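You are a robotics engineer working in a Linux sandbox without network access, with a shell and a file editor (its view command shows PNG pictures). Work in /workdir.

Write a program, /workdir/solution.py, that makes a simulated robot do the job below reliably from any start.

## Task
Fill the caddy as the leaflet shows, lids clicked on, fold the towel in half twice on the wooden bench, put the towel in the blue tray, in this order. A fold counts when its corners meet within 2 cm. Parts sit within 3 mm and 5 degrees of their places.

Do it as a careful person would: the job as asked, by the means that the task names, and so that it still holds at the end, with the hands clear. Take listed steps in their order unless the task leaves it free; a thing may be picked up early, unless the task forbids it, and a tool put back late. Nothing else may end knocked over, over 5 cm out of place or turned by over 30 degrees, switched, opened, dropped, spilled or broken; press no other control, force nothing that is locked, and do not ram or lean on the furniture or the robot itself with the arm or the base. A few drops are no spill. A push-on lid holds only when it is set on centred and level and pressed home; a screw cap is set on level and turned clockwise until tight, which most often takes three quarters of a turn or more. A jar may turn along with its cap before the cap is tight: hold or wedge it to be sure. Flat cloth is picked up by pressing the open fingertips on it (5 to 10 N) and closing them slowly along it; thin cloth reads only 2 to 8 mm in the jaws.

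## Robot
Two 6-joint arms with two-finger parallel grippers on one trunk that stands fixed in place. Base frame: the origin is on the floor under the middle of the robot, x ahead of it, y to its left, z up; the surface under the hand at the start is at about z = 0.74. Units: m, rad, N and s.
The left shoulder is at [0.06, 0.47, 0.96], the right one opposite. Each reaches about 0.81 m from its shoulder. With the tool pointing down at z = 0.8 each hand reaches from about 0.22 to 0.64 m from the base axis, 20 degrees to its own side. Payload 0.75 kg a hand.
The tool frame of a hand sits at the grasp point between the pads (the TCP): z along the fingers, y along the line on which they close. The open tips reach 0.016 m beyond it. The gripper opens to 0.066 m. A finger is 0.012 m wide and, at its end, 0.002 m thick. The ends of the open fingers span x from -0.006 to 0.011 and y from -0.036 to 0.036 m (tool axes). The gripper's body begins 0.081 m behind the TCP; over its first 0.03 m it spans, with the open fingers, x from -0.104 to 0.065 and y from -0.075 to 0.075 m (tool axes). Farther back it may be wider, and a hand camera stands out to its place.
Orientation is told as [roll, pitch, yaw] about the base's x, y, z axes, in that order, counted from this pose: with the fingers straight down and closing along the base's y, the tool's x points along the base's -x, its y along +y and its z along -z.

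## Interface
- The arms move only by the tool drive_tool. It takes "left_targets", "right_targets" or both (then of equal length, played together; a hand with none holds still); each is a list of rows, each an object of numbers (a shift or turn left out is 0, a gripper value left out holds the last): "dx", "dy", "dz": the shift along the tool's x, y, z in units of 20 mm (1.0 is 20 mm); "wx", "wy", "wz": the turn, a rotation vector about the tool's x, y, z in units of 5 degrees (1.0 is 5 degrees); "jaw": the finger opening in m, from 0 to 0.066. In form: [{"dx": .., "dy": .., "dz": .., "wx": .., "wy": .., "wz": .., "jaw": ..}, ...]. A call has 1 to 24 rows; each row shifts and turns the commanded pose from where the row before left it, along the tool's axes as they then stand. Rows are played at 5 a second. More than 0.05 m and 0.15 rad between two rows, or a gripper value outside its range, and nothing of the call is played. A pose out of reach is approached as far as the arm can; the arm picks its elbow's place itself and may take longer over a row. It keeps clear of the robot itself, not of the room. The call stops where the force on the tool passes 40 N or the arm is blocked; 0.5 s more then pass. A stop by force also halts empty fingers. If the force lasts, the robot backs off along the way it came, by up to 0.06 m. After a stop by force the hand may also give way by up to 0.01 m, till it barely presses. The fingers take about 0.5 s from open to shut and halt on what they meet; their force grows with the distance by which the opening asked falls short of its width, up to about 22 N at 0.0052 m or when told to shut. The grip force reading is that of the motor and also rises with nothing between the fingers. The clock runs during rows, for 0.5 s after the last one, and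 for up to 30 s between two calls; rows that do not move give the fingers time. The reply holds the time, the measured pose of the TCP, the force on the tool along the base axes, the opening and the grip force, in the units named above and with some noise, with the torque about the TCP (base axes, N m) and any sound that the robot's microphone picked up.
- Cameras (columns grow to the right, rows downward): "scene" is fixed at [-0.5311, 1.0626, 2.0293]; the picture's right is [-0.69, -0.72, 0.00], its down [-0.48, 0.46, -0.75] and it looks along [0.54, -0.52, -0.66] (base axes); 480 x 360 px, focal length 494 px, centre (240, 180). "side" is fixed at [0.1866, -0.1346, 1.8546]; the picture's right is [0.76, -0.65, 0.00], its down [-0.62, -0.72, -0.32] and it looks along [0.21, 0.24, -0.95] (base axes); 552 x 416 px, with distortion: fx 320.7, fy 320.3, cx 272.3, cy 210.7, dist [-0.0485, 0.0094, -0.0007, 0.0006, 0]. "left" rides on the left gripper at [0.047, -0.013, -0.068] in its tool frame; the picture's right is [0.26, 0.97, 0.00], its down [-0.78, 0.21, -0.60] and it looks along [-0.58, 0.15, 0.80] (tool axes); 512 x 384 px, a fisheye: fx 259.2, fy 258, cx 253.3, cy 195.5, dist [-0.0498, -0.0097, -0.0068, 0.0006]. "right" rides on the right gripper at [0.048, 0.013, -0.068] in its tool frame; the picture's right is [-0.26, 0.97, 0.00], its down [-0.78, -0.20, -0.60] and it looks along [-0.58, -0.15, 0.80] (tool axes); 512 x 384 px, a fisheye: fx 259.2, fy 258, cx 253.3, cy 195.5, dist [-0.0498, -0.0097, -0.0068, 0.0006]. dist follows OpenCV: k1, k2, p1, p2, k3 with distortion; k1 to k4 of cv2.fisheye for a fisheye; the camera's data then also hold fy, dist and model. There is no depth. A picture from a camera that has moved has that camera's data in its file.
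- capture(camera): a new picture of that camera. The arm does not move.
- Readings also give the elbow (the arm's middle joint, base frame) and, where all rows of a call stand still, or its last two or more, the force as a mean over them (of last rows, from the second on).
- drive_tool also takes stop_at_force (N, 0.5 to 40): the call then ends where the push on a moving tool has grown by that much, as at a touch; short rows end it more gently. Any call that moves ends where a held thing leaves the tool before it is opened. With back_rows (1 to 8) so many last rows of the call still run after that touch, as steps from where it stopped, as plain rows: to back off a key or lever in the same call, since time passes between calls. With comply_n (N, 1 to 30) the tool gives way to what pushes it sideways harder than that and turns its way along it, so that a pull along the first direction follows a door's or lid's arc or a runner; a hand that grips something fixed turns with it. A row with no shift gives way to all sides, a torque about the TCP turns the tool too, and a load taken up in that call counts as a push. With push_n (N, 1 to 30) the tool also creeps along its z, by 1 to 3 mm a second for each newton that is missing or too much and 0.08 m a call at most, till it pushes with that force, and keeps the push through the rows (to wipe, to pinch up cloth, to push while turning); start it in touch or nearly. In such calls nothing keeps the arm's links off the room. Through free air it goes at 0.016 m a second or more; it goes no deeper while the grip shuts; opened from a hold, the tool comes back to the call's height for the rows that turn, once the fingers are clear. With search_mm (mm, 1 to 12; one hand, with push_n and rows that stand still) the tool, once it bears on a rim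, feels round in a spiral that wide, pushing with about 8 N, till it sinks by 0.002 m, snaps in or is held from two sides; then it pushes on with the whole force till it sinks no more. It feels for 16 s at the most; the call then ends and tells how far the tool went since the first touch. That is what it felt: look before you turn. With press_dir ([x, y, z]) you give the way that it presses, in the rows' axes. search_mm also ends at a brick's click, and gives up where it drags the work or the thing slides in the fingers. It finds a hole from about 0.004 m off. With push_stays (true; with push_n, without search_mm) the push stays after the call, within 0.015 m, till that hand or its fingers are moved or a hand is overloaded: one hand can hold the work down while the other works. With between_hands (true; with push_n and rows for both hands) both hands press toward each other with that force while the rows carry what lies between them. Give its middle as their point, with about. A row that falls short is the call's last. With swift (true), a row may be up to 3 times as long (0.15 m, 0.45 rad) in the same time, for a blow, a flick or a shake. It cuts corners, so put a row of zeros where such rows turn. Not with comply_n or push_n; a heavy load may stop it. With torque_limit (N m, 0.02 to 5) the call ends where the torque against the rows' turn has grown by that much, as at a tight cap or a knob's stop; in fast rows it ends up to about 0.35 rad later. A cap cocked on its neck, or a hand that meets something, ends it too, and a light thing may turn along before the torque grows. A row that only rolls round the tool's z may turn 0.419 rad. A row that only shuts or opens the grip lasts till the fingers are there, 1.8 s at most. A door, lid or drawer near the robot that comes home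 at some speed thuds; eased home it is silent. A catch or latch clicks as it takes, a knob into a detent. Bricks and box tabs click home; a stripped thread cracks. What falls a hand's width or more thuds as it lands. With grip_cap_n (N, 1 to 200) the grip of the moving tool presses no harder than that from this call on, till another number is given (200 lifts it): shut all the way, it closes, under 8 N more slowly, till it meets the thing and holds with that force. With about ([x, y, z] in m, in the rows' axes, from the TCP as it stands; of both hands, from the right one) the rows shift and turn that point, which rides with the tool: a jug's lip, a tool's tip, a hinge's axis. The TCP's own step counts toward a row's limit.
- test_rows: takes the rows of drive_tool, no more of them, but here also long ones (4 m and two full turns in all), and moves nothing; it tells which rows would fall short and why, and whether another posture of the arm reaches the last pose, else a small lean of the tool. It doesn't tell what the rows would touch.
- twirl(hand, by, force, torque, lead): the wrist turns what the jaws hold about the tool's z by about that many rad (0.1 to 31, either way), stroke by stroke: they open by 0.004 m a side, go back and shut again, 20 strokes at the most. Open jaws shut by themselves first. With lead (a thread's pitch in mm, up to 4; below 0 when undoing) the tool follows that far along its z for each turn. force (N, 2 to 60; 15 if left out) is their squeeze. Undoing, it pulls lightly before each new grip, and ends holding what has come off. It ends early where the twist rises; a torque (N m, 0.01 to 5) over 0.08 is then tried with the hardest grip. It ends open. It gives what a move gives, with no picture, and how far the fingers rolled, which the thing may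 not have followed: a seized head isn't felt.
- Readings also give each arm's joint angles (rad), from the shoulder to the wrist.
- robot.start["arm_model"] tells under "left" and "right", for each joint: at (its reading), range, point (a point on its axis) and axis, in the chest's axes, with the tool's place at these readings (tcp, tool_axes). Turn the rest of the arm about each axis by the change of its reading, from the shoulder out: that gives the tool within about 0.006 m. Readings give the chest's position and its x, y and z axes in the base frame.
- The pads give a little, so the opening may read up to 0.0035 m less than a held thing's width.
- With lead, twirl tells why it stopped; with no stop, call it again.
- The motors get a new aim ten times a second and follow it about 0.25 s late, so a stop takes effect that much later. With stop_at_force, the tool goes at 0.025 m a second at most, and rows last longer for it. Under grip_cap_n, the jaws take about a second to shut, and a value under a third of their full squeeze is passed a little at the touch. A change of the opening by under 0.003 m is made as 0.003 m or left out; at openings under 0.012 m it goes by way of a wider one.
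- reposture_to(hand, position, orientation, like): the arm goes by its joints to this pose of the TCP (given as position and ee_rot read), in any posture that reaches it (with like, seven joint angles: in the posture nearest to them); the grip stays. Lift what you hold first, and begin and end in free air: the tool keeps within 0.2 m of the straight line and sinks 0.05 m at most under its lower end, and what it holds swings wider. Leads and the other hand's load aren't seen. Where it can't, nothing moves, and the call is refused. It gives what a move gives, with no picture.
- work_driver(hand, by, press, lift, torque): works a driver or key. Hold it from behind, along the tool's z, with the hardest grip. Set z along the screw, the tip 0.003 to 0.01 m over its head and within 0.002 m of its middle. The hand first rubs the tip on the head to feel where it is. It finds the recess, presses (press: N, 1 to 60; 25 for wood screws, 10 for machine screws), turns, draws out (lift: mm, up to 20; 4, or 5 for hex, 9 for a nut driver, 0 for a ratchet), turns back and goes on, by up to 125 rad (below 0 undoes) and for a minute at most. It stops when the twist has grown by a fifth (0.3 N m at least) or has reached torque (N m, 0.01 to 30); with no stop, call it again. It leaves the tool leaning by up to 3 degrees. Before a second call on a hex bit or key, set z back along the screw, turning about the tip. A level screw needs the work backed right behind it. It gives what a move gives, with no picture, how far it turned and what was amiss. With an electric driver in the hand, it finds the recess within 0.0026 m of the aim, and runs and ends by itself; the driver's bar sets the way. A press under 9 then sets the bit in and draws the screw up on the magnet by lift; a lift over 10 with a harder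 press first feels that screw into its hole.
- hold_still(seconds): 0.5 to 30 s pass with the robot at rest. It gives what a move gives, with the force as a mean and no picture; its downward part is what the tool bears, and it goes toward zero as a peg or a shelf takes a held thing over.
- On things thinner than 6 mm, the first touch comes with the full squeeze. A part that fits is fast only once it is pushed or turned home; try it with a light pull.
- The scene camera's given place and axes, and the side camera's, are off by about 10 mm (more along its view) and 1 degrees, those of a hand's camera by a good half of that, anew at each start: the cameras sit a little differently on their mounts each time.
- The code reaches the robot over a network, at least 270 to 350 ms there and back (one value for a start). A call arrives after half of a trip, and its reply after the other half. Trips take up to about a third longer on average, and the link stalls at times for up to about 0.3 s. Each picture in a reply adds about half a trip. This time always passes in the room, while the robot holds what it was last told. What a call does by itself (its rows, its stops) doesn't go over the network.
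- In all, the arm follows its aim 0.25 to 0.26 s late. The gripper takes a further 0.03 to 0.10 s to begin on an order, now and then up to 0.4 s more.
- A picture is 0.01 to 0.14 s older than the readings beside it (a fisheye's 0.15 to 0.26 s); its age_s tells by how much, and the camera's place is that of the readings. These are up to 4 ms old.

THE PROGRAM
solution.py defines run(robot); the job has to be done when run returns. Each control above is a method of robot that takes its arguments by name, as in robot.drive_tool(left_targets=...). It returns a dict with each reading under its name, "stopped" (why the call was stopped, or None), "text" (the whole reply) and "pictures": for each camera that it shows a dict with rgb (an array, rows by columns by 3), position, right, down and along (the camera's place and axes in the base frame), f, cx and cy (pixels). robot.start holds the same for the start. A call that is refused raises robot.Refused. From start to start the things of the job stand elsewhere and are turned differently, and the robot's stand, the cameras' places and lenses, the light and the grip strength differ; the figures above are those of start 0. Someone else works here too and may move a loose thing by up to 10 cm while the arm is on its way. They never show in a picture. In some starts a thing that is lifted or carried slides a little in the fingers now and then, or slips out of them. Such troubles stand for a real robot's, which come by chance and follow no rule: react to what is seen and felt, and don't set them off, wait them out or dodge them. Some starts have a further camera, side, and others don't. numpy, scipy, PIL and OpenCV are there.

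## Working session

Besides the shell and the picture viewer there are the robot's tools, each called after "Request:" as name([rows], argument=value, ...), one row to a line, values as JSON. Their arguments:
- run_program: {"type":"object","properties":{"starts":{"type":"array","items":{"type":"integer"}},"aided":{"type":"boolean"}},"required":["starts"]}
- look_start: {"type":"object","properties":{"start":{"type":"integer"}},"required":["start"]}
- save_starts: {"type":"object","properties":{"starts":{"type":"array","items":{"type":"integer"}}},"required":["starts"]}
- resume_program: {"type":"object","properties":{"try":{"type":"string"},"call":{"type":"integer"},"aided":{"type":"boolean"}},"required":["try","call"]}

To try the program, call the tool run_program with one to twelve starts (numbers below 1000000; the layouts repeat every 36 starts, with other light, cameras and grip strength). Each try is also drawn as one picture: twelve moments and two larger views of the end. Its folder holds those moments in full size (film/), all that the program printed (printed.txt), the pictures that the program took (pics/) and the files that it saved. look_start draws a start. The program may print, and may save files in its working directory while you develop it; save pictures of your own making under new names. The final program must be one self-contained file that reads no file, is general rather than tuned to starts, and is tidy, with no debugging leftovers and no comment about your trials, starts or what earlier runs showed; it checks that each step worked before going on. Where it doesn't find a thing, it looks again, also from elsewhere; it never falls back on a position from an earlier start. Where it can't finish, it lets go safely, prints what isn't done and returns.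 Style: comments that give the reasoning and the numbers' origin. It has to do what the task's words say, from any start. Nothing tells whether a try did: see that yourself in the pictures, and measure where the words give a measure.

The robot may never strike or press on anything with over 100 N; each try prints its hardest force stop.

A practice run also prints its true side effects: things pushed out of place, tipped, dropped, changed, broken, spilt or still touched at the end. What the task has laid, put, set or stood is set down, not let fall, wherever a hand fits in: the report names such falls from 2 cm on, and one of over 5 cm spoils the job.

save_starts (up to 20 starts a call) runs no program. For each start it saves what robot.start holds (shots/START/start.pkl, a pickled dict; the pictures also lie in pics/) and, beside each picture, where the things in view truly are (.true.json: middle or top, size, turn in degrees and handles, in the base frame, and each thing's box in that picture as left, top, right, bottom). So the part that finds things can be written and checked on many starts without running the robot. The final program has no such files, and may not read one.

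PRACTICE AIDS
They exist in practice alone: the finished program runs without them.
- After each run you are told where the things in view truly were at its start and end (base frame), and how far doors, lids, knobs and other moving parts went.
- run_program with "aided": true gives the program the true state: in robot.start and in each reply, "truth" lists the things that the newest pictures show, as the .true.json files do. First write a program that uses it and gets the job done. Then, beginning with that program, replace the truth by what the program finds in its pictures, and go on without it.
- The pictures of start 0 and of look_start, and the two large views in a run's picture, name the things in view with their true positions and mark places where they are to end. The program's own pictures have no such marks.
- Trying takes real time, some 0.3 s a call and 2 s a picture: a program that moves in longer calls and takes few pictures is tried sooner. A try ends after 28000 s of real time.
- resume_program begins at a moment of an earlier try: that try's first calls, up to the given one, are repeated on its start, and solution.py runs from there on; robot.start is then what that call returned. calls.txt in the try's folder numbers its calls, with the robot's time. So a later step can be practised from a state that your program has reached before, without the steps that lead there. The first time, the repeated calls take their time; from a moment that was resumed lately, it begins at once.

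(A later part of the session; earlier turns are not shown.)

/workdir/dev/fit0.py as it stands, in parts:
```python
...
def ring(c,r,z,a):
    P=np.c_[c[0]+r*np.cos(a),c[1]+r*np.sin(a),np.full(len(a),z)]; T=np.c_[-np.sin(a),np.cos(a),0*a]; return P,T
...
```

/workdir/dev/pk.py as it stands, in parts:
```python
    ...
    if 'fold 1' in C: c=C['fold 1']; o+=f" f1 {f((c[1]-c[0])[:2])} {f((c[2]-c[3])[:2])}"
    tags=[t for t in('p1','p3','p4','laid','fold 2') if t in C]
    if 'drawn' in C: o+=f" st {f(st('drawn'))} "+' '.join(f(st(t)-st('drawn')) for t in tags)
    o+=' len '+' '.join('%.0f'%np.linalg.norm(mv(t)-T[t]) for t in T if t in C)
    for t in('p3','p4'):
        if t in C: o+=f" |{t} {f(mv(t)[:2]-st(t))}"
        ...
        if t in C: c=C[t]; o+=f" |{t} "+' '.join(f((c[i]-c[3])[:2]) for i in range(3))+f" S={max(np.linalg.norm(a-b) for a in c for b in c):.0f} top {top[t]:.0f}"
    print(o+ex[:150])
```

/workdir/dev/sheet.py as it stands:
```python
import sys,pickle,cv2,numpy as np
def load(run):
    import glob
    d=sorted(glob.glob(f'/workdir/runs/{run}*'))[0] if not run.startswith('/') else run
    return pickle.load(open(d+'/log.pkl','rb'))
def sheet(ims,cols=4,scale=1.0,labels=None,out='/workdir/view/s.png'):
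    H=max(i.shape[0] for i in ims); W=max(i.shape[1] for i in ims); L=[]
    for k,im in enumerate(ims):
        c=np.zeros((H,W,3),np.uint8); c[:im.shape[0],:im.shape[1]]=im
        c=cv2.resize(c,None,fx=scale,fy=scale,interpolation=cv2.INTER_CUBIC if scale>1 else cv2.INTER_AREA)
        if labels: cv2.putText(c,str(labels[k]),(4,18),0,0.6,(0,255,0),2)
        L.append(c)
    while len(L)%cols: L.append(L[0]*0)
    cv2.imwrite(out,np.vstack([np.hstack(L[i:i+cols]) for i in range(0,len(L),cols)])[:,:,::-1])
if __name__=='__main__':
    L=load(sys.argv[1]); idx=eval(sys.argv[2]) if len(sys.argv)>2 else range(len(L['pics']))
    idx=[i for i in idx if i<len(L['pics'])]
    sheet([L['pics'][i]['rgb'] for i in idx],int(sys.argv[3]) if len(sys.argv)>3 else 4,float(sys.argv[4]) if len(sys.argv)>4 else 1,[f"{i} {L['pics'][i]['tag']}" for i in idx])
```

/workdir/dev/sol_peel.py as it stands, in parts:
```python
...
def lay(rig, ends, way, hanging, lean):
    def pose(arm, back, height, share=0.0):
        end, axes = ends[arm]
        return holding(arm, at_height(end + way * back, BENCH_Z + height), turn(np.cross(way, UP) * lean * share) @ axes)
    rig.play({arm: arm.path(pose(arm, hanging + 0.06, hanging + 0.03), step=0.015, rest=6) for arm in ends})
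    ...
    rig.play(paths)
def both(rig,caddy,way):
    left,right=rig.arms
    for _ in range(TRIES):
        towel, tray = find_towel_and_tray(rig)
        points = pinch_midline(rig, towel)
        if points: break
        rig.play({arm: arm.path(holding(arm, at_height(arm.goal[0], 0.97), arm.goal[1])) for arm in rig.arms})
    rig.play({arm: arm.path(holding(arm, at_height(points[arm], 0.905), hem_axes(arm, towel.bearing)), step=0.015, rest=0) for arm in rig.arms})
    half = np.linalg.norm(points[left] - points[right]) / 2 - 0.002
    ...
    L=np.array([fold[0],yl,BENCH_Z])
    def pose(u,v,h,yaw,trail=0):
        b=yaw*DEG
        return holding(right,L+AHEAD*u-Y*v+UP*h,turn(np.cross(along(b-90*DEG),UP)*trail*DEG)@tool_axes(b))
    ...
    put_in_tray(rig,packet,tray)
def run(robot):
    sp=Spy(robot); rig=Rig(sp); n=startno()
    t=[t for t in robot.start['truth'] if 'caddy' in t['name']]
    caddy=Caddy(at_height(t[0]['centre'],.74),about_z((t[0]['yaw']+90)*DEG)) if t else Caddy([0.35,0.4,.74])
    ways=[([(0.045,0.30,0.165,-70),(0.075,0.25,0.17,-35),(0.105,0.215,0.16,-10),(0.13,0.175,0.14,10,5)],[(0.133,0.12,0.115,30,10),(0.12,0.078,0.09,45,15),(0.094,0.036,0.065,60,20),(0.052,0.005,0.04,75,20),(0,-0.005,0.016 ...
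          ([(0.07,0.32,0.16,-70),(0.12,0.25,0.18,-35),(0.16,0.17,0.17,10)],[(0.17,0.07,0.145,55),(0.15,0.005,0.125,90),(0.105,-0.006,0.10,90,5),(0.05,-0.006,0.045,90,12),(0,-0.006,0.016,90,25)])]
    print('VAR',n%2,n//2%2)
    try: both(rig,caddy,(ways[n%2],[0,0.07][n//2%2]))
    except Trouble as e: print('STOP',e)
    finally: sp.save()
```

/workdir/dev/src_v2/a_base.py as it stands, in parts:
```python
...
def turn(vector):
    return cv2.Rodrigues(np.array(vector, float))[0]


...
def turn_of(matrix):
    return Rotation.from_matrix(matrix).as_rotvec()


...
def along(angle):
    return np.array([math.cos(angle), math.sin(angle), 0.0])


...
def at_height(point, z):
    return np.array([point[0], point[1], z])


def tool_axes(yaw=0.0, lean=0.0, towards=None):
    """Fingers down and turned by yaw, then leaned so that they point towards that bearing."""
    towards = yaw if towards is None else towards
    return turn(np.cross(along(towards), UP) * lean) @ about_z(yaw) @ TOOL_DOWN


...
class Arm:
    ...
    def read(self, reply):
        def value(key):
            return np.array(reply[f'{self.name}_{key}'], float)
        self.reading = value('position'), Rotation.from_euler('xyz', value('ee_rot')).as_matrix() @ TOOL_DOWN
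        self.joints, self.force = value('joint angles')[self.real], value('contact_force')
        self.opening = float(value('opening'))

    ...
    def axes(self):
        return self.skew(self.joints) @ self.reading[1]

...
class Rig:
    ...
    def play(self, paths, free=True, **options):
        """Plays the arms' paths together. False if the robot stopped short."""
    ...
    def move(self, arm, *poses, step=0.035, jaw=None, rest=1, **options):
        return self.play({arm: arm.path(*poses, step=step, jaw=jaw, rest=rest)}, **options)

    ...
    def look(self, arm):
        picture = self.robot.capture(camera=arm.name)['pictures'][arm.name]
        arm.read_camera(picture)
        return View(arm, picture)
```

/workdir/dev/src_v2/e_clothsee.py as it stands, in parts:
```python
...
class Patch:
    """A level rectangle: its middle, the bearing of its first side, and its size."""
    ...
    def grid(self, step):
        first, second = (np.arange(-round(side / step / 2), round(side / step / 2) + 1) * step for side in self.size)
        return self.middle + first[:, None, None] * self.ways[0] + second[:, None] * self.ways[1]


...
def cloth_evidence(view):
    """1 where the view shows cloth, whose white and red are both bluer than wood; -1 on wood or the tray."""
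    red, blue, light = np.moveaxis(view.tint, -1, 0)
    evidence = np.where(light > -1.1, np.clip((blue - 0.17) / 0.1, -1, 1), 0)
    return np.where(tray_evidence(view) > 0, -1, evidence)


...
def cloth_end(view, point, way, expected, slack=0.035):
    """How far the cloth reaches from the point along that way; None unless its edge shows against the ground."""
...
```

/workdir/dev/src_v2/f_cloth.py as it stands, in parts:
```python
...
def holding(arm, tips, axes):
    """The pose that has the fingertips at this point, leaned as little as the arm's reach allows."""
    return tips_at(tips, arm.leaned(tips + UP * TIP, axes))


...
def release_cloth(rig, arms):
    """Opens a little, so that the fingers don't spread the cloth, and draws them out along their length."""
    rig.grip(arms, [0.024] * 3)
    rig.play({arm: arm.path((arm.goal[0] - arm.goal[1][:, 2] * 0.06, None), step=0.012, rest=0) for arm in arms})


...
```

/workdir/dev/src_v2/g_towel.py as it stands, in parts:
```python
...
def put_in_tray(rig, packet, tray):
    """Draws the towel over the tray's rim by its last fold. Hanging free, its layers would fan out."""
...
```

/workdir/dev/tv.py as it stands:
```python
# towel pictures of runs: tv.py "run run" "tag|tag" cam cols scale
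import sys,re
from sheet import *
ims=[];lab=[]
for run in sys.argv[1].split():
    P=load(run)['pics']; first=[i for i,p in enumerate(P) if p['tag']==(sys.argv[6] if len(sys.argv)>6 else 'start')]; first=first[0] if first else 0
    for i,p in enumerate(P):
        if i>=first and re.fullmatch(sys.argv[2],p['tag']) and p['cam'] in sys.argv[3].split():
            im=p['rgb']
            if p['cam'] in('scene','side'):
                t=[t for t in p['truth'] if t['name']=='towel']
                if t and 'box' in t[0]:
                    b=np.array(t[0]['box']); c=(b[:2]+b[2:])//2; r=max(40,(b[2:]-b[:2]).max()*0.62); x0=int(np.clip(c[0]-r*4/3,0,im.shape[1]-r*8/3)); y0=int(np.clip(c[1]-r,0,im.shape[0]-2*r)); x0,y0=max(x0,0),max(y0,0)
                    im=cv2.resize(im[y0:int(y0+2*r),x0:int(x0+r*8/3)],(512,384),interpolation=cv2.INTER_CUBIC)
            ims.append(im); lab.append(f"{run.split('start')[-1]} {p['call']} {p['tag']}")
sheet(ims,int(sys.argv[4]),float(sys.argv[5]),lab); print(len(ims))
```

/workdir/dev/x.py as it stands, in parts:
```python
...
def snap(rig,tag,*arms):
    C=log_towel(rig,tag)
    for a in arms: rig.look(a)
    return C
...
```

View /workdir/view/s.png

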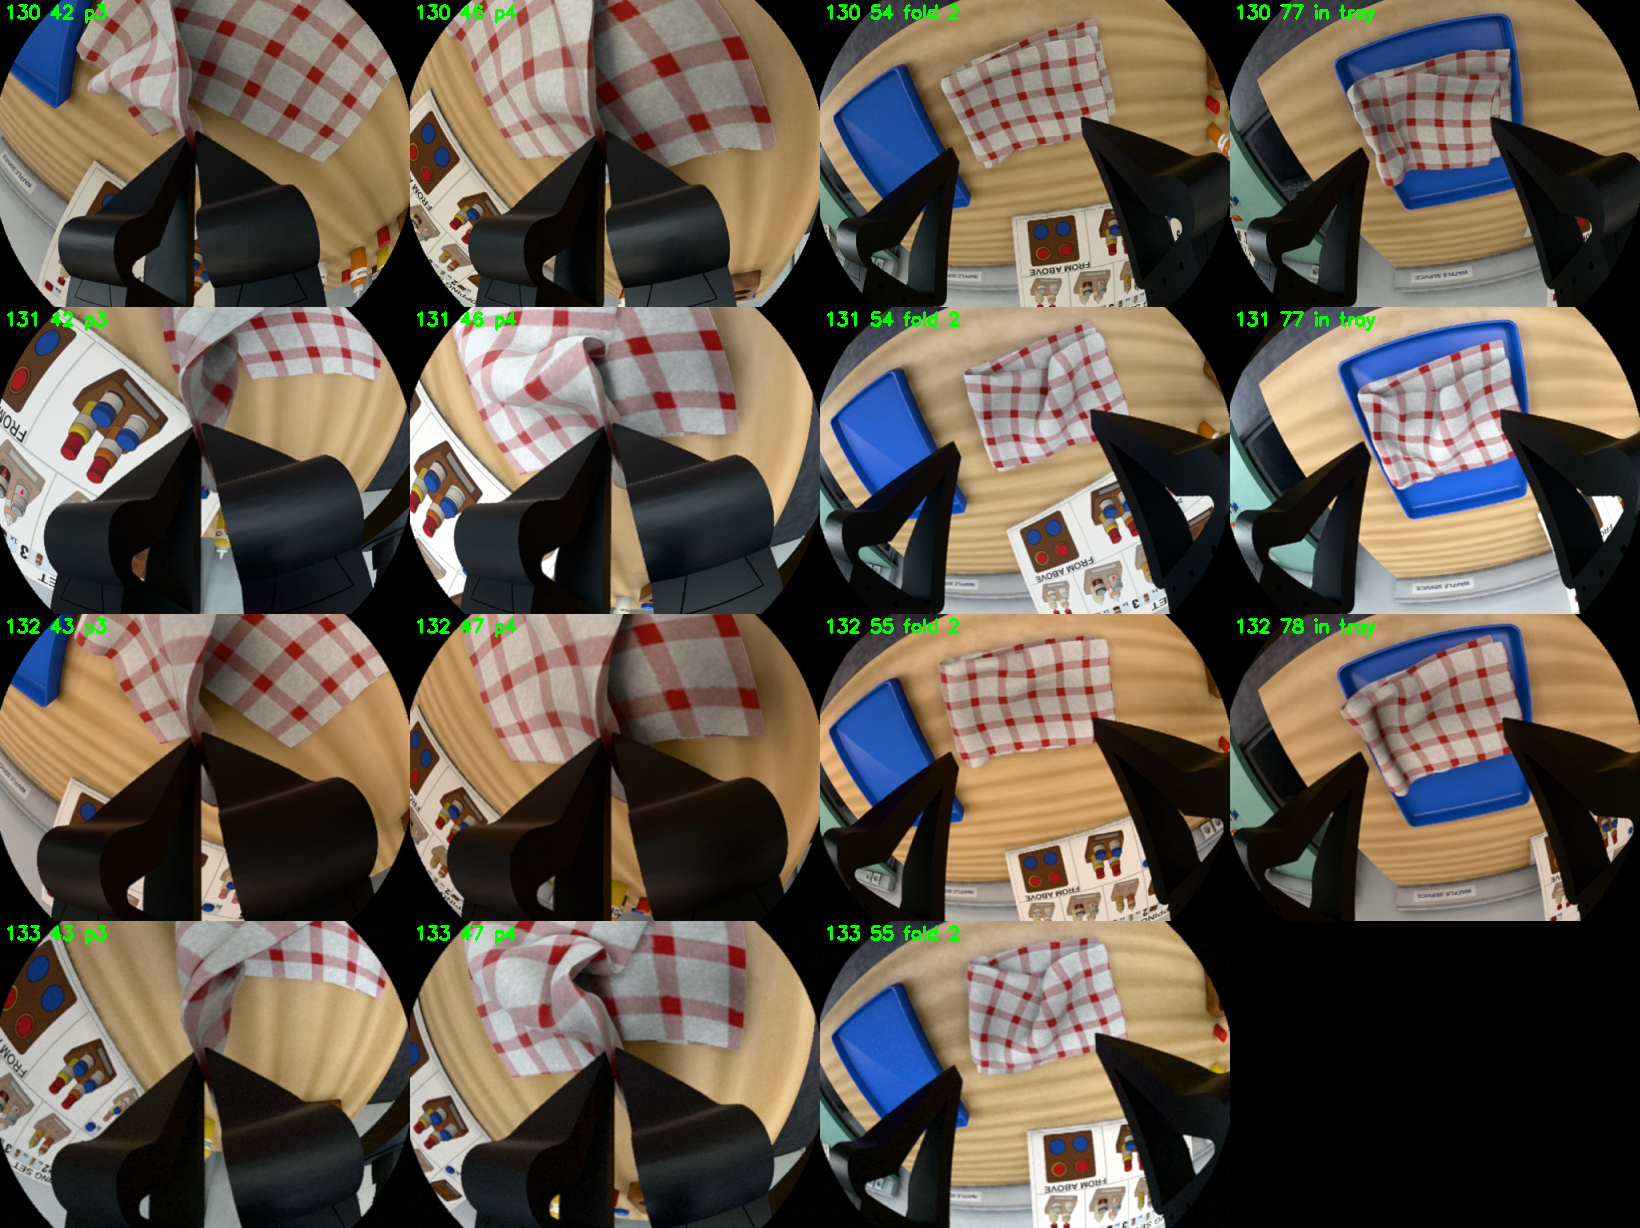

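```bash
cd /workdir; for n in 130 132; do grep -h "corners\|^tip\|inset\|reach" runs/053_start$n/out.txt | cut -c1-130; done; cd dev; python tv.py "053_start130 053_start132" "p2|p3|p4|laid" "left" 4 0.9 "fold 1"
```

```text
inset left 0.04050000000000002
inset right 0.014499999999999999
[25] right hand out of reach, approached as far as the arm can: row 24 (row 24: joint 6 at its end (1 is at the shoulder); short b
[26] fold 1 corners [[506, -246, 741], [516, -241, 741], [513, 221, 742], [511, 215, 741]] top 0.775 open 0.5 d01 11 d23 6 d03 461
tip fold 1 [369, -196, 763] 175.0 0.0022
[28] drawn corners [[401, -336, 746], [410, -325, 746], [491, 30, 742], [490, 24, 741]] top 0.868 open 0.39 d01 14 d23 6 d03 370 d
tip drawn [437, -377, 855] 106.0 0.0022
[31] p1 corners [[535, -269, 758], [531, -273, 756], [493, 25, 742], [492, 19, 741]] top 0.891 open 0.31 d01 6 d23 6 d03 291 d12 3
tip p1 [501, -192, 879] 27.0 0.0022
[36] p2 corners [[537, -269, 759], [532, -273, 756], [494, 25, 742], [492, 19, 741]] top 0.891 open 0.32 d01 7 d23 6 d03 292 d12 3
[40] p3 corners [[586, -135, 742], [586, -139, 741], [494, 25, 742], [492, 19, 741]] top 0.839 open 0.33 d01 4 d23 6 d03 180 d12 1
tip p3 [492, -92, 829] 7.0 0.0022
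[44] p4 corners [[565, -24, 742], [567, -27, 741], [494, 25, 742], [492, 19, 741]] top 0.79 open 0.32 d01 3 d23 6 d03 84 d12 89 
tip p4 [426, -18, 781] -6.0 0.0022
[48] laid corners [[518, 13, 742], [522, 10, 741], [493, 25, 743], [492, 19, 741]] top 0.767 open 0.29 d01 5 d23 6 d03 26 d12 32 
tip laid [374, -10, 757] -3.0 0.0022
[53] fold 2 corners [[518, 13, 742], [522, 10, 741], [493, 25, 743], [492, 19, 741]] top 0.766 open 0.29 d01 5 d23 6 d03 26 d12 32
[66] held corners [[524, 6, 742], [523, 8, 741], [495, 23, 743], [493, 17, 741]] top 0.81 open 0.24 d01 2 d23 6 d03 32 d12 31 
[70] across corners [[556, -314, 746], [545, -294, 746], [520, -274, 748], [516, -273, 746]] top 0.824 open 0.25 d01 22 d23 4 d03 
[76] in tray corners [[557, -311, 746], [545, -291, 746], [520, -272, 748], [516, -271, 746]] top 0.803 open 0.26 d01 23 d23 4 d03
inset left 0.03750000000000002
inset right 0.0265
[25] right hand out of reach, approached as far as the arm can: row 23 (row 23: joint 6 at its end (1 is at the shoulder); short b
[26] fold 1 corners [[451, -186, 741], [461, -179, 741], [466, 282, 742], [466, 275, 741]] top 0.782 open 0.51 d01 12 d23 7 d03 46
tip fold 1 [329, -153, 767] 175.0 0.0024
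[28] drawn corners [[293, -286, 746], [307, -281, 746], [457, 50, 742], [456, 43, 741]] top 0.862 open 0.4 d01 14 d23 7 d03 367 d1
tip drawn [314, -345, 849] 117.0 0.0024
[32] p1 corners [[507, -155, 743], [502, -154, 741], [457, 50, 742], [456, 43, 741]] top 0.888 open 0.33 d01 5 d23 7 d03 204 d12 2
tip p1 [453, -139, 874] 36.0 0.0024
[37] p2 corners [[507, -155, 743], [502, -154, 741], [457, 50, 742], [456, 43, 741]] top 0.888 open 0.34 d01 5 d23 7 d03 204 d12 2
[41] p3 corners [[537, -56, 742], [534, -53, 741], [457, 50, 742], [456, 43, 741]] top 0.847 open 0.33 d01 4 d23 7 d03 127 d12 128
tip p3 [444, -40, 831] 14.0 0.0024
[45] p4 corners [[510, 34, 743], [507, 34, 741], [456, 50, 743], [456, 43, 741]] top 0.792 open 0.3 d01 3 d23 7 d03 54 d12 53 
tip p4 [378, 29, 776] -2.0 0.0024
[49] laid corners [[462, 82, 741], [465, 78, 741], [455, 51, 742], [455, 44, 741]] top 0.772 open 0.28 d01 5 d23 7 d03 38 d12 28 
tip laid [328, 44, 755] -3.0 0.0024
[54] fold 2 corners [[463, 82, 741], [465, 77, 741], [455, 51, 742], [455, 44, 741]] top 0.77 open 0.28 d01 5 d23 7 d03 38 d12 27 
[67] held corners [[462, 81, 742], [464, 77, 741], [455, 50, 742], [454, 43, 741]] top 0.79 open 0.24 d01 4 d23 7 d03 38 d12 28 
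[71] across corners [[448, -215, 746], [450, -217, 746], [440, -234, 747], [441, -237, 746]] top 0.811 open 0.23 d01 2 d23 3 d03 2
[77] in tray corners [[450, -212, 746], [452, -214, 746], [441, -227, 748], [442, -229, 746]] top 0.799 open 0.24 d01 2 d23 3 d03 
8
```

View /workdir/view/s.png

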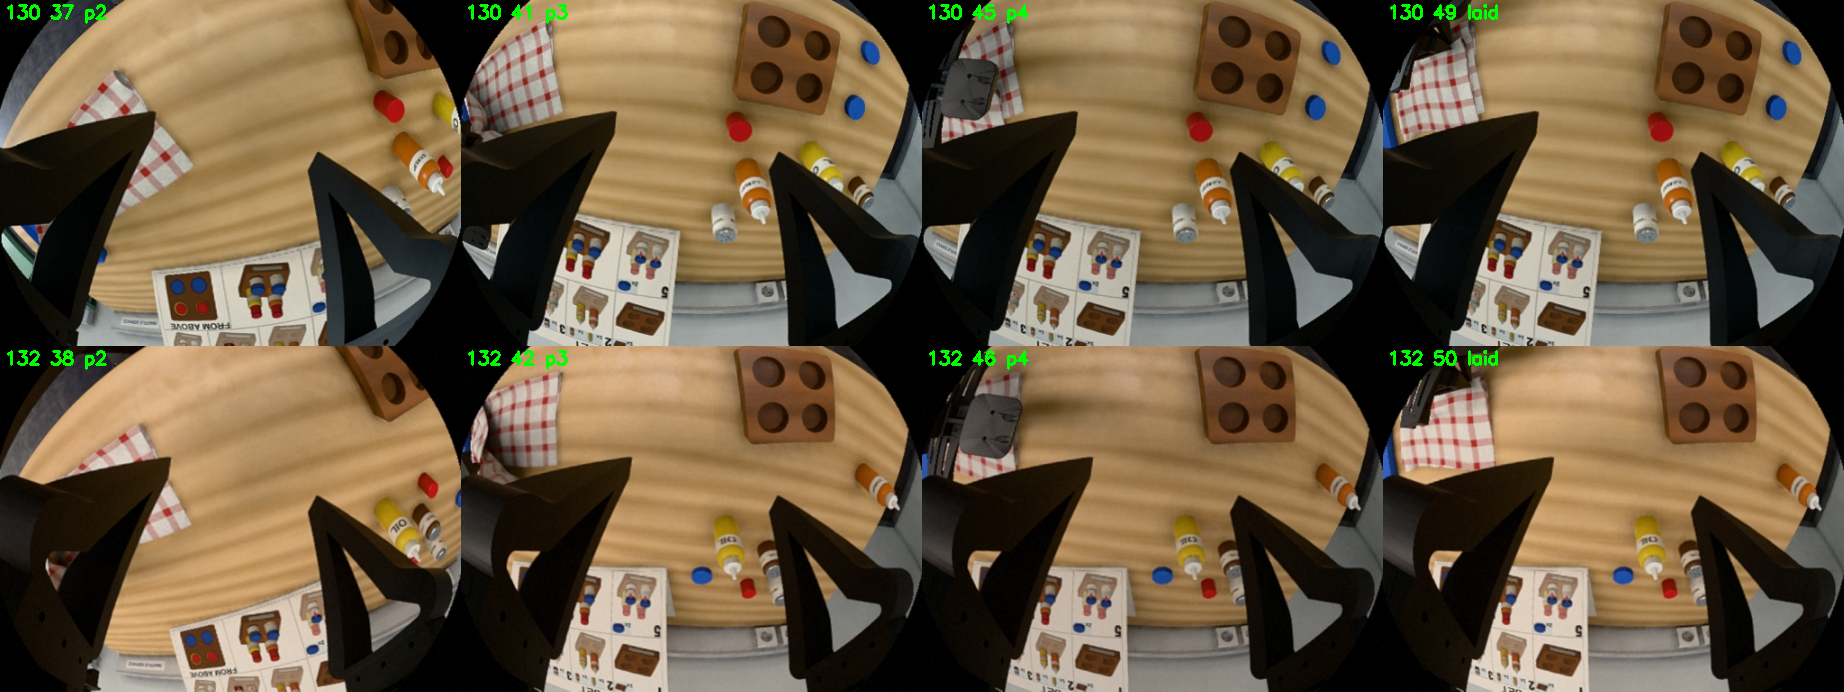

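```bash
cd /workdir; python - <<'E'
s=open('dev/sol_peel.py').read()
# no lean for the right hand in the first lay-down
s=s.replace("turn(np.cross(way, UP) * lean * share) @ axes)","turn(np.cross(way, UP) * lean * share*(arm.side>0)) @ axes)")
s=s.replace("def both(rig,caddy,way):",'''def corner_in(view,guess,bearing,slack,ignore=None):
    radius=22; span=round(slack*1000)
    points=Patch(at_height(guess,BENCH_Z+0.002),bearing,[(span+radius)/500]*2).grid(0.001)
    votes=view.at(points,cloth_evidence(view))
    if ignore is not None: votes=np.where((((points-ignore[0])@ignore[1].T)<0.004).all(-1),np.minimum(votes,0),votes)
    a,b=np.mgrid[-radius:radius+1,-radius:radius+1]
    inside=(a<=0)&(b<=0); ring=~inside&(np.maximum(a,b)<=10)
    kernel=(inside/inside.sum()-ring/ring.sum()).astype(np.float32)/2
    score=cv2.matchTemplate(votes.astype(np.float32),kernel,cv2.TM_CCORR)
    cell=np.unravel_index(np.argmax(score),score.shape)
    return points[cell[0]+radius,cell[1]+radius],score[cell]
def both(rig,caddy,way):''')
i=s.index("    def pose(u,v,h,yaw,trail=0)"); j=s.index("def run(robot)")
s=s[:i]+'''    fr=dict(L=L,b=0.0)
    def pose(u,v,h,yaw,trail=0):
        b=yaw*DEG+fr['b']
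        return holding(right,fr['L']+along(fr['b'])*u-along(fr['b']+90*DEG)*v+UP*h,turn(np.cross(along(b-90*DEG),UP)*trail*DEG)@tool_axes(b))
    def tip(tag): print('tip',tag,((right.position+right.axes[:,2]*TIP)*1000).round().astype(int).tolist(),np.degrees(right.joints[5]).round(),right.opening,((left.position+left.axes[:,2]*TIP)*1000).round())
    tip('fold 1')
    h=0.11; drawn=fold[1]+half-yl; u0,dv=way
    la=left.goal[1]; ra=pose(0,0.35,h,-90)[1]; n=max(8,int(drawn/0.012))
    rows={left:[],right:[]}; r0=right.goal[1]
    for t in np.arange(1,n+1)/n:
        k=min(1,t*2); p=L+Y*drawn*(1-t); z=0.012+(h-0.012)*k; u=u0*k
        rows[left].append((*holding(left,p+UP*0.012,la),0.0))
        rows[right].append((*holding(right,p+AHEAD*u-Y*(math.sqrt((2*half)**2-z*z-u*u)-0.012*z/h)+UP*z,turn(turn_of(ra@r0.T)*k)@r0),0.0))
    rig.play(rows); snap(rig,'drawn'); tip('drawn')
    release_cloth(rig,[left])
    rig.move(left,holding(left,at_height(L+[0.03,0.07,0],0.90),tool_axes(-45*DEG)),holding(left,at_height(L+[0.14,0.13,0],0.935),tool_axes(0,20*DEG,-90*DEG)),jaw=OPEN,rest=2)
    C=snap(rig,'static'); view=rig.look(left)
    corner,q=corner_in(view,L+[0.133,0.02,0],0,0.05)
    ends=[cloth_end(view,corner-Y*d,AHEAD,0.0,0.045) for d in(0.02,0.13)]
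    bearing=math.atan2(ends[1]-ends[0],0.11) if None not in ends else 0.0
    ways=np.array([along(bearing),along(bearing+90*DEG)])
    corner,q=corner_in(view,corner,bearing,0.01)
    side=[cloth_end(view,corner-ways[0]*d,ways[1],0.0,0.03) for d in(0.02,0.11)]
    print('seen static',((corner-C[2:].mean(0))[:2]*1000).round(),'q %.2f'%q,'bearing %.1f'%(bearing/DEG),'side %.1f'%((side[0]-side[1])/0.09/DEG if None not in side else 99),'rel L',((corner-L)[:2]*1000).round())
    fr.update(L=at_height(corner-ways[0]*0.139-ways[1]*(0.030+dv),BENCH_Z),b=bearing)
    rig.move(right,*[pose(*w) for w in[(0.045,0.30,0.165,-70),(0.075,0.25,0.17,-35),(0.105,0.215,0.16,-10),(0.13,0.175,0.14,10,5),(0.133,0.125,0.115,30,10),(0.12,0.083,0.09,45,15)]],step=0.012); snap(rig,'p3',left); tip('p3')
    for tag,ws in(('p4',[(0.094,0.041,0.065,60,20),(0.06,0.014,0.04,73,22)]),('p5',[(0.03,0.003,0.022,82,25)])):
        rig.move(right,*[pose(*w) for w in ws],step=0.012); C=snap(rig,tag); tip(tag); u=ws[-1][0]
        for a in rig.arms:
            c,q=corner_in(rig.look(a),corner+ways[0]*u*1.1-ways[1]*u*0.8,bearing-u*5,0.04,(corner,ways))
            print('seen',tag,a.name,((c-C[:2].mean(0))[:2]*1000).round(),'q %.2f'%q)
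    rig.move(right,pose(0,0,0.014,90,25),step=0.008); snap(rig,'laid',left); tip('laid')
    release_cloth(rig,[right])
    packet=Patch(corner-ways[0]*0.078-ways[1]*0.112,bearing,PACKET)
    rig.move(right,holding(right,at_height(packet.middle-AHEAD*0.04,0.93),tool_axes(0)),jaw=OPEN,rest=2)
    snap(rig,'fold 2',right)
    pickle.dump(dict(we=[a.wrist_error for a in rig.arms],wood=[a.wood for a in rig.arms],packet=vars(packet),tray=vars(tray),call=len(rig.robot.log)),open('state.pkl','wb'))
    put_in_tray(rig,packet,tray)
'''+s[j:]
i=s.index("    ways=[([(0.045"); j=s.index("    finally")
s=s[:i]+'''    print('VAR',n%2)
    try: both(rig,caddy,([0.0,0.035][n%2],0.0))
    except Trouble as e: print('STOP',e)
'''+s[j:]
open('dev/sol_peel.py','w').write(s)
p=open('dev/pk.py').read()
p=p.replace("m=re.match(r'tip (.*) (\\[.*\\])',l)","m=re.match(r'tip (.*?) (\\[.*?\\])',l)").replace("('p1','p3','p4','laid','fold 2')","('p3','p5','fold 2')").replace("for t in('p3','p4'):","for t in('p3','p4','p5'):")
p=p.replace("    print(o+ex[:150])","    print(o+ex[:150])\n    if len(sys.argv)>2: print('    ',' | '.join(re.sub(r'\\s+',' ',l[5:].strip()) for l in open(d+'/out.txt') if l.startswith('seen')))")
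open('dev/pk.py','w').write(p)
E
cp dev/sol_peel.py solution.py
```

```text
(no output)
```

Request:
run_program(starts=[134,135,136,137], aided=true)

```text
start 134: the program ran to its end; ended at 138 s after 76 calls; force stops 0; side effects: none; picture: runs/054_start134/film.png
truly, at the start (base frame, m): topping caddy middle [0.359, 0.385, 0.755], turned -91.0 degrees; syrup bottle middle [0.441, 0.527, 0.799], turned -64.0 degrees; oil bottle middle [0.483, 0.385, 0.799], turned 30.0 degrees; sugar shaker middle [0.732, 0.539, 0.772], turned -57.0 degrees; cocoa shaker middle [0.722, 0.312, 0.772], turned -133.0 degrees; bottle lid middle [0.444, 0.627, 0.757], turned 66.0 degrees; bottle lid middle [0.506, 0.32, 0.757], turned -22.0 degrees; shaker lid middle [0.359, 0.54, 0.747], turned -98.0 degrees; shaker lid middle [0.604, 0.439, 0.747], turned -49.0 degrees; towel middle [0.452, 0.054, 0.741], its own corners [[0.286, -0.179, 0.741], [0.604, -0.183, 0.741], [0.611, 0.279, 0.741], [0.294, 0.282, 0.743]], 100% lying open; wooden bench top [0.56, 0.05, 0.74], turned -90.0 degrees; blue tray top [0.415, -0.315, 0.745], turned -90.0 degrees; blue tray middle [0.415, -0.315, 0.755], turned -90.0 degrees; topping set leaflet middle [0.766, 0.013, 0.873], turned -84.0 degrees
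truly, at the end (base frame, m): topping caddy middle [0.359, 0.385, 0.755], turned -91.0 degrees; syrup bottle middle [0.441, 0.527, 0.799], turned -64.0 degrees; oil bottle middle [0.483, 0.385, 0.799], turned 30.0 degrees; sugar shaker middle [0.732, 0.539, 0.772], turned -57.0 degrees; cocoa shaker middle [0.722, 0.312, 0.772], turned -133.0 degrees; bottle lid middle [0.444, 0.627, 0.757], turned 66.0 degrees; bottle lid middle [0.506, 0.32, 0.757], turned -22.0 degrees; shaker lid middle [0.359, 0.54, 0.747], turned -98.0 degrees; shaker lid middle [0.604, 0.439, 0.747], turned -49.0 degrees; towel middle [0.388, -0.327, 0.755], its own corners [[0.472, -0.26, 0.75], [0.458, -0.239, 0.753], [0.463, -0.212, 0.758], [0.464, -0.215, 0.746]], 24% lying open; wooden bench top [0.56, 0.05, 0.74], turned -90.0 degrees; blue tray top [0.415, -0.315, 0.745], turned -90.0 degrees; blue tray middle [0.415, -0.315, 0.755], turned -90.0 degrees; topping set leaflet middle [0.766, 0.013, 0.873], turned -84.0 degrees

start 135: the program ran to its end; ended at 147 s after 76 calls; force stops 0; side effects: none; picture: runs/054_start135/film.png
truly, at the start (base frame, m): topping caddy middle [0.274, 0.355, 0.755], turned -92.0 degrees; syrup bottle middle [0.675, 0.338, 0.799], turned -69.0 degrees; oil bottle middle [0.294, 0.467, 0.799], turned -145.0 degrees; sugar shaker middle [0.663, 0.257, 0.772], turned -96.0 degrees; cocoa shaker middle [0.612, 0.525, 0.772], turned 117.0 degrees; bottle lid middle [0.546, 0.45, 0.757], turned 2.0 degrees; bottle lid middle [0.732, 0.297, 0.757], turned -1.0 degrees; shaker lid middle [0.398, 0.368, 0.747], turned -124.0 degrees; shaker lid middle [0.56, 0.326, 0.747], turned -148.0 degrees; towel middle [0.455, 0.017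, 0.741], its own corners [[0.285, -0.212, 0.741], [0.601, -0.222, 0.741], [0.617, 0.238, 0.747], [0.302, 0.248, 0.743]], 100% lying open; wooden bench top [0.51, 0.0, 0.74], turned -90.0 degrees; blue tray top [0.365, -0.365, 0.745], turned -90.0 degrees; topping set leaflet middle [0.709, -0.003, 0.873], turned -90.0 degrees; blue tray middle [0.365, -0.365, 0.755], turned -90.0 degrees
truly, at the end (base frame, m): topping caddy middle [0.274, 0.355, 0.755], turned -92.0 degrees; syrup bottle middle [0.675, 0.338, 0.799], turned -69.0 degrees; oil bottle middle [0.294, 0.467, 0.799], turned -145.0 degrees; sugar shaker middle [0.663, 0.257, 0.772], turned -96.0 degrees; cocoa shaker middle [0.612, 0.525, 0.772], turned 117.0 degrees; bottle lid middle [0.546, 0.45, 0.757], turned 2.0 degrees; bottle lid middle [0.732, 0.297, 0.757], turned -1.0 degrees; shaker lid middle [0.398, 0.368, 0.747], turned -124.0 degrees; shaker lid middle [0.56, 0.326, 0.747], turned -148.0 degrees; towel middle [0.38, -0.378, 0.754], its own corners [[0.456, -0.288, 0.749], [0.462, -0.307, 0.752], [0.454, -0.266, 0.748], [0.454, -0.27, 0.746]], 24% lying open; wooden bench top [0.51, 0.0, 0.74], turned -90.0 degrees; blue tray top [0.365, -0.365, 0.745], turned -90.0 degrees; blue tray middle [0.365, -0.365, 0.755], turned -90.0 degrees; topping set leaflet middle [0.709, -0.003, 0.873], turned -90.0 degrees

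start 136: the program ran to its end; ended at 140 s after 76 calls; force stops 0; side effects: none; picture: runs/054_start136/film.png
truly, at the start (base frame, m): topping caddy middle [0.358, 0.354, 0.755], turned -87.0 degrees; syrup bottle middle [0.466, 0.575, 0.799], turned 156.0 degrees; oil bottle middle [0.572, 0.387, 0.799], turned -75.0 degrees; sugar shaker middle [0.606, 0.456, 0.772], turned -174.0 degrees; cocoa shaker middle [0.64, 0.339, 0.772], turned -35.0 degrees; bottle lid middle [0.622, 0.272, 0.757], turned -58.0 degrees; bottle lid middle [0.477, 0.36, 0.757], turned -65.0 degrees; shaker lid middle [0.778, 0.401, 0.747], turned 96.0 degrees; shaker lid middle [0.518, 0.479, 0.747], turned 2.0 degrees; towel middle [0.463, 0.008, 0.741], its own corners [[0.315, -0.236, 0.741], [0.631, -0.217, 0.741], [0.605, 0.244, 0.741], [0.289, 0.225, 0.743]], 100% lying open; wooden bench top [0.61, 0.0, 0.74], turned -90.0 degrees; blue tray top [0.465, -0.365, 0.745], turned -90.0 degrees
truly, at the end (base frame, m): topping caddy middle [0.358, 0.354, 0.755], turned -87.0 degrees; syrup bottle middle [0.466, 0.575, 0.799], turned 156.0 degrees; oil bottle middle [0.572, 0.387, 0.799], turned -75.0 degrees; sugar shaker middle [0.606, 0.456, 0.772], turned -174.0 degrees; cocoa shaker middle [0.64, 0.339, 0.772], turned -35.0 degrees; bottle lid middle [0.622, 0.272, 0.757], turned -58.0 degrees; bottle lid middle [0.477, 0.36, 0.757], turned -65.0 degrees; shaker lid middle [0.778, 0.401, 0.747], turned 96.0 degrees; shaker lid middle [0.518, 0.479, 0.747], turned 2.0 degrees; towel middle [0.426, -0.376, 0.752], its own corners [[0.502, -0.276, 0.751], [0.495, -0.268, 0.751], [0.488, -0.262, 0.747], [0.49, -0.264, 0.746]], 25% lying open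; wooden bench top [0.61, 0.0, 0.74], turned -90.0 degrees; blue tray top [0.465, -0.365, 0.745], turned -90.0 degrees; blue tray middle [0.465, -0.365, 0.755], turned -90.0 degrees; topping set leaflet middle [0.806, 0.001, 0.873], turned -81.0 degrees

start 137: the program ran to its end; ended at 145 s after 76 calls; force stops 0; side effects: none; picture: runs/054_start137/film.png
truly, at the start (base frame, m): topping caddy middle [0.384, 0.378, 0.755], turned -91.0 degrees; syrup bottle middle [0.748, 0.291, 0.799], turned -55.0 degrees; oil bottle middle [0.543, 0.476, 0.799], turned 102.0 degrees; sugar shaker middle [0.536, 0.375, 0.772], turned 158.0 degrees; cocoa shaker middle [0.495, 0.287, 0.772], turned -67.0 degrees; bottle lid middle [0.601, 0.413, 0.757], turned 83.0 degrees; bottle lid middle [0.63, 0.324, 0.757], turned -117.0 degrees; shaker lid middle [0.429, 0.537, 0.747], turned 168.0 degrees; shaker lid middle [0.702, 0.366, 0.747], turned -146.0 degrees; towel middle [0.531, -0.008, 0.741], its own corners [[0.368, -0.243, 0.741], [0.685, -0.243, 0.741], [0.688, 0.218, 0.741], [0.371, 0.219, 0.743]], 100% lying open; wooden bench top [0.61, 0.0, 0.74], turned -90.0 degrees; blue tray top [0.465, -0.365, 0.745], turned -90.0 degrees; blue tray middle [0.465, -0.365, 0.755], turned -90.0 degrees
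truly, at the end (base frame, m): topping caddy middle [0.384, 0.378, 0.755], turned -91.0 degrees; syrup bottle middle [0.748, 0.291, 0.799], turned -55.0 degrees; oil bottle middle [0.543, 0.476, 0.799], turned 102.0 degrees; sugar shaker middle [0.536, 0.375, 0.772], turned 158.0 degrees; cocoa shaker middle [0.495, 0.287, 0.772], turned -67.0 degrees; bottle lid middle [0.601, 0.413, 0.757], turned 83.0 degrees; bottle lid middle [0.63, 0.324, 0.757], turned -117.0 degrees; shaker lid middle [0.429, 0.537, 0.747], turned 168.0 degrees; shaker lid middle [0.702, 0.366, 0.747], turned -146.0 degrees; towel middle [0.437, -0.377, 0.752], its own corners [[0.55, -0.316, 0.746], [0.525, -0.288, 0.747], [0.502, -0.262, 0.764], [0.503, -0.262, 0.754]], 27% lying open; wooden bench top [0.61, 0.0, 0.74], turned -90.0 degrees; blue tray top [0.465, -0.365, 0.745], turned -90.0 degrees; blue tray middle [0.465, -0.365, 0.755], turned -90.0 degrees; topping set leaflet middle [0.809, 0.002, 0.873], turned -97.0 degrees
```

```bash
cd /workdir; python dev/pk.py 054 v; cd dev;  python tv.py "054_start134 054_start135 054_start136 054_start137" "static|p4|p5|laid" "left" 4 0.8 "fold 1"
```

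```text
134 0 f1 14,6 1,6 st 466,50 -2,-2 -2,-1 -5,1 len 138 114 133 137 137 136 |p3 68,-176 |p4 52,-78 |p5 30,-40 |fold 2 8,-8 6,-8 0,7 S=17 top 58 |in tray 8,-45 -6,-24 -1,3 S=49 top 61 j2.8
     static [5. 2.] q 0.87 bearing 0.0 side 99.0 rel L [146. 18.] | p4 left [ 4. -3.] q 0.87 | p4 right [ 4. -2.] q 0.89 | p5 left [ 5. -3.] q 0.89 | p5 right [ 8. -1.] q 0.86
135 1 f1 13,6 1,6 st 458,20 -2,-2 -2,-2 -2,-2 len 140 121 132 136 139 142 |p3 38,-206 |p4 36,-112 |p5 26,-76 |fold 2 3,-28 8,-37 0,7 S=45 top 35 |in tray 2,-18 8,-37 0,4 S=42 top 50 j4.0
     static [-1. 1.] q 0.91 bearing 4.2 side 99.0 rel L [145. 36.] | p4 left [-16. 40.] q 0.24 | p4 right [-11. 38.] q 0.31 | p5 left [-23. 75.] q 0.46 | p5 right [ 8. 14.] q 0.77
136 0 f1 12,5 -1,5 st 519,-4 -2,0 -2,0 -10,6 len 141 113 129 137 140 140 |p3 68,-162 |p4 48,-48 |p5 26,-20 |fold 2 8,1 6,3 -1,7 S=12 top 33 |in tray 12,-12 5,-4 -2,2 S=20 top 55 j3.2
     static [1. 2.] q 0.90 bearing -3.6 side 99.0 rel L [144. 15.] | p4 left [ 2. -1.] q 0.88 | p4 right [ 6. -8.] q 0.90 | p5 left [ 2. -1.] q 0.88 | p5 right [ 7. -3.] q 0.87
137 1 f1 12,7 0,7 st 508,16 0,-1 0,0 -19,10 len 141 114 132 141 142 144 |p3 86,-150 |p4 56,-60 |p5 36,-37 |fold 2 23,-17 25,-25 -2,7 S=42 top 32 |in tray 47,-54 22,-26 -1,0 S=74 top 56 j5.6
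     static [0. 5.] q 0.92 bearing 4.2 side 99.0 rel L [136. 35.] | p4 left [1. 3.] q 0.91 | p4 right [ 9. 11.] q 0.89 | p5 left [0. 3.] q 0.92 | p5 right [10. 20.] q 0.84
16
```

View /workdir/view/s.png

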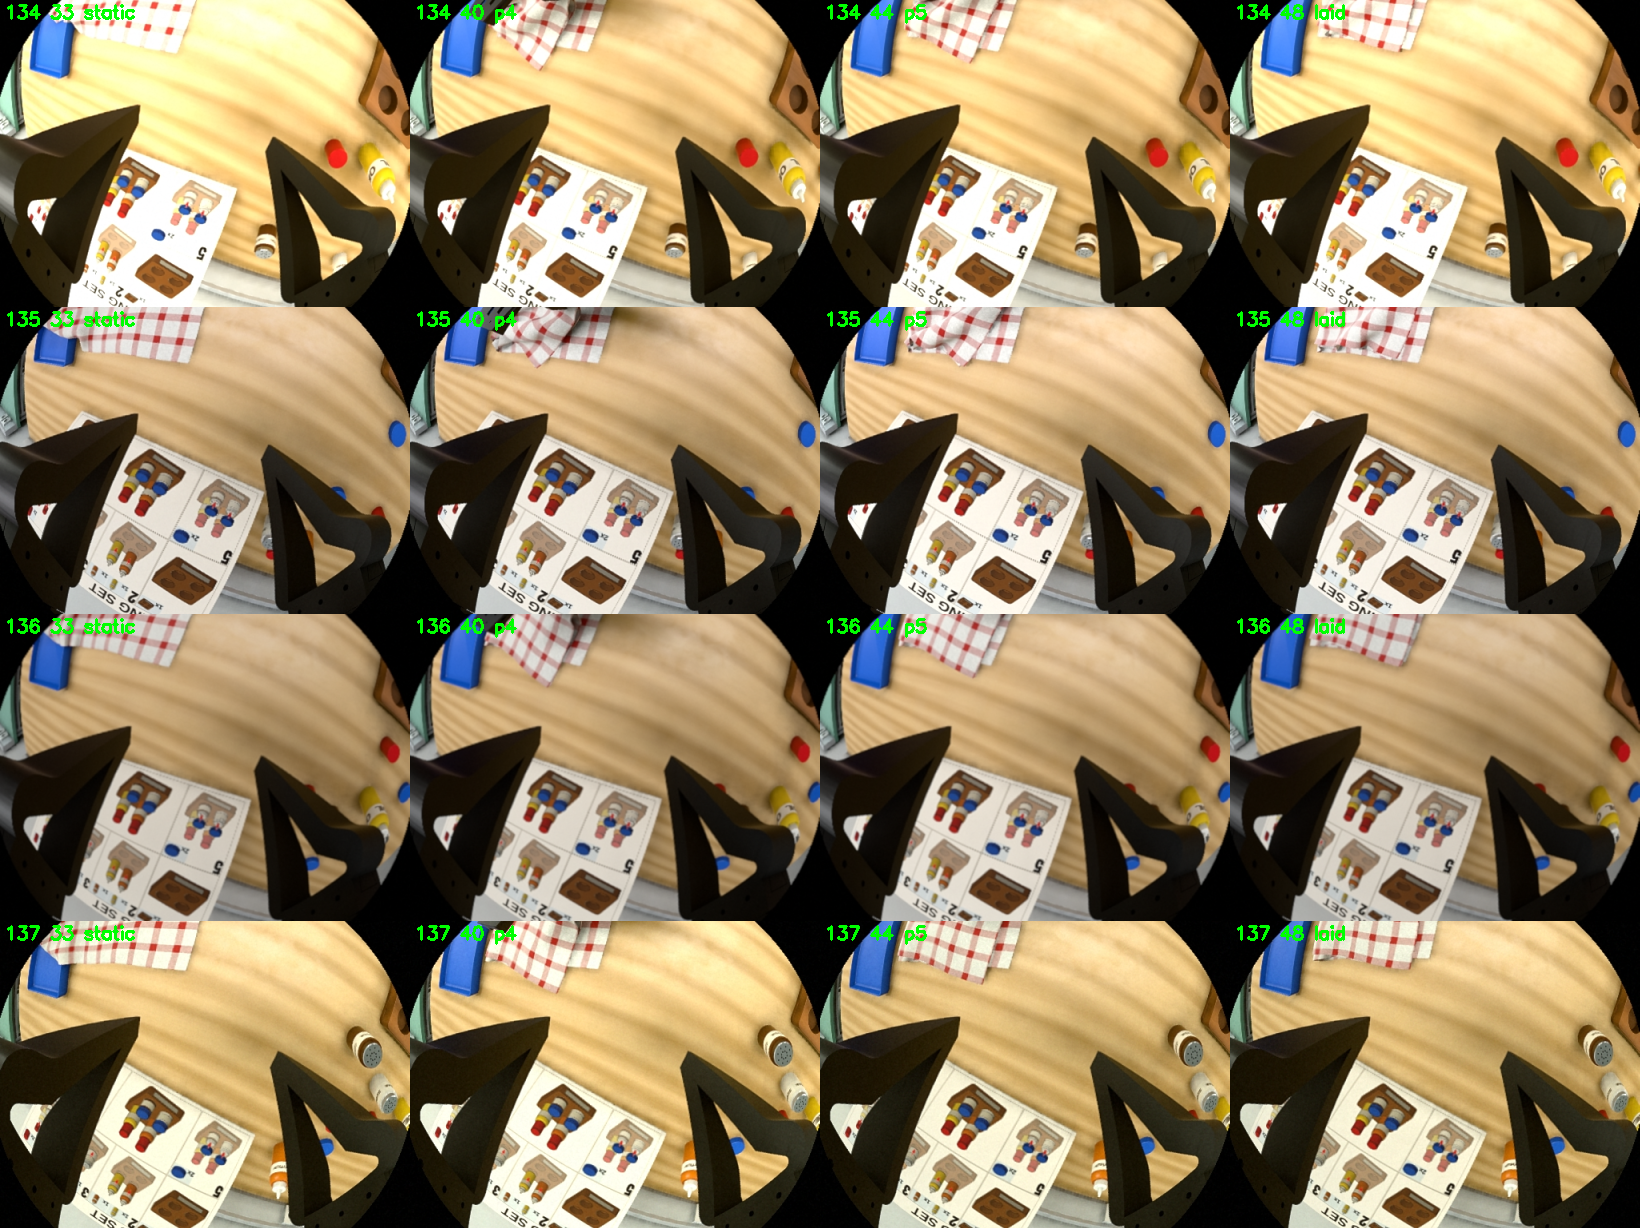

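```bash
cd /workdir/dev;  python tv.py "054_start134 054_start135 054_start136 054_start137" "p4|p5|fold 2|in tray" "right" 4 0.8 "fold 1"
```

```text
16
```

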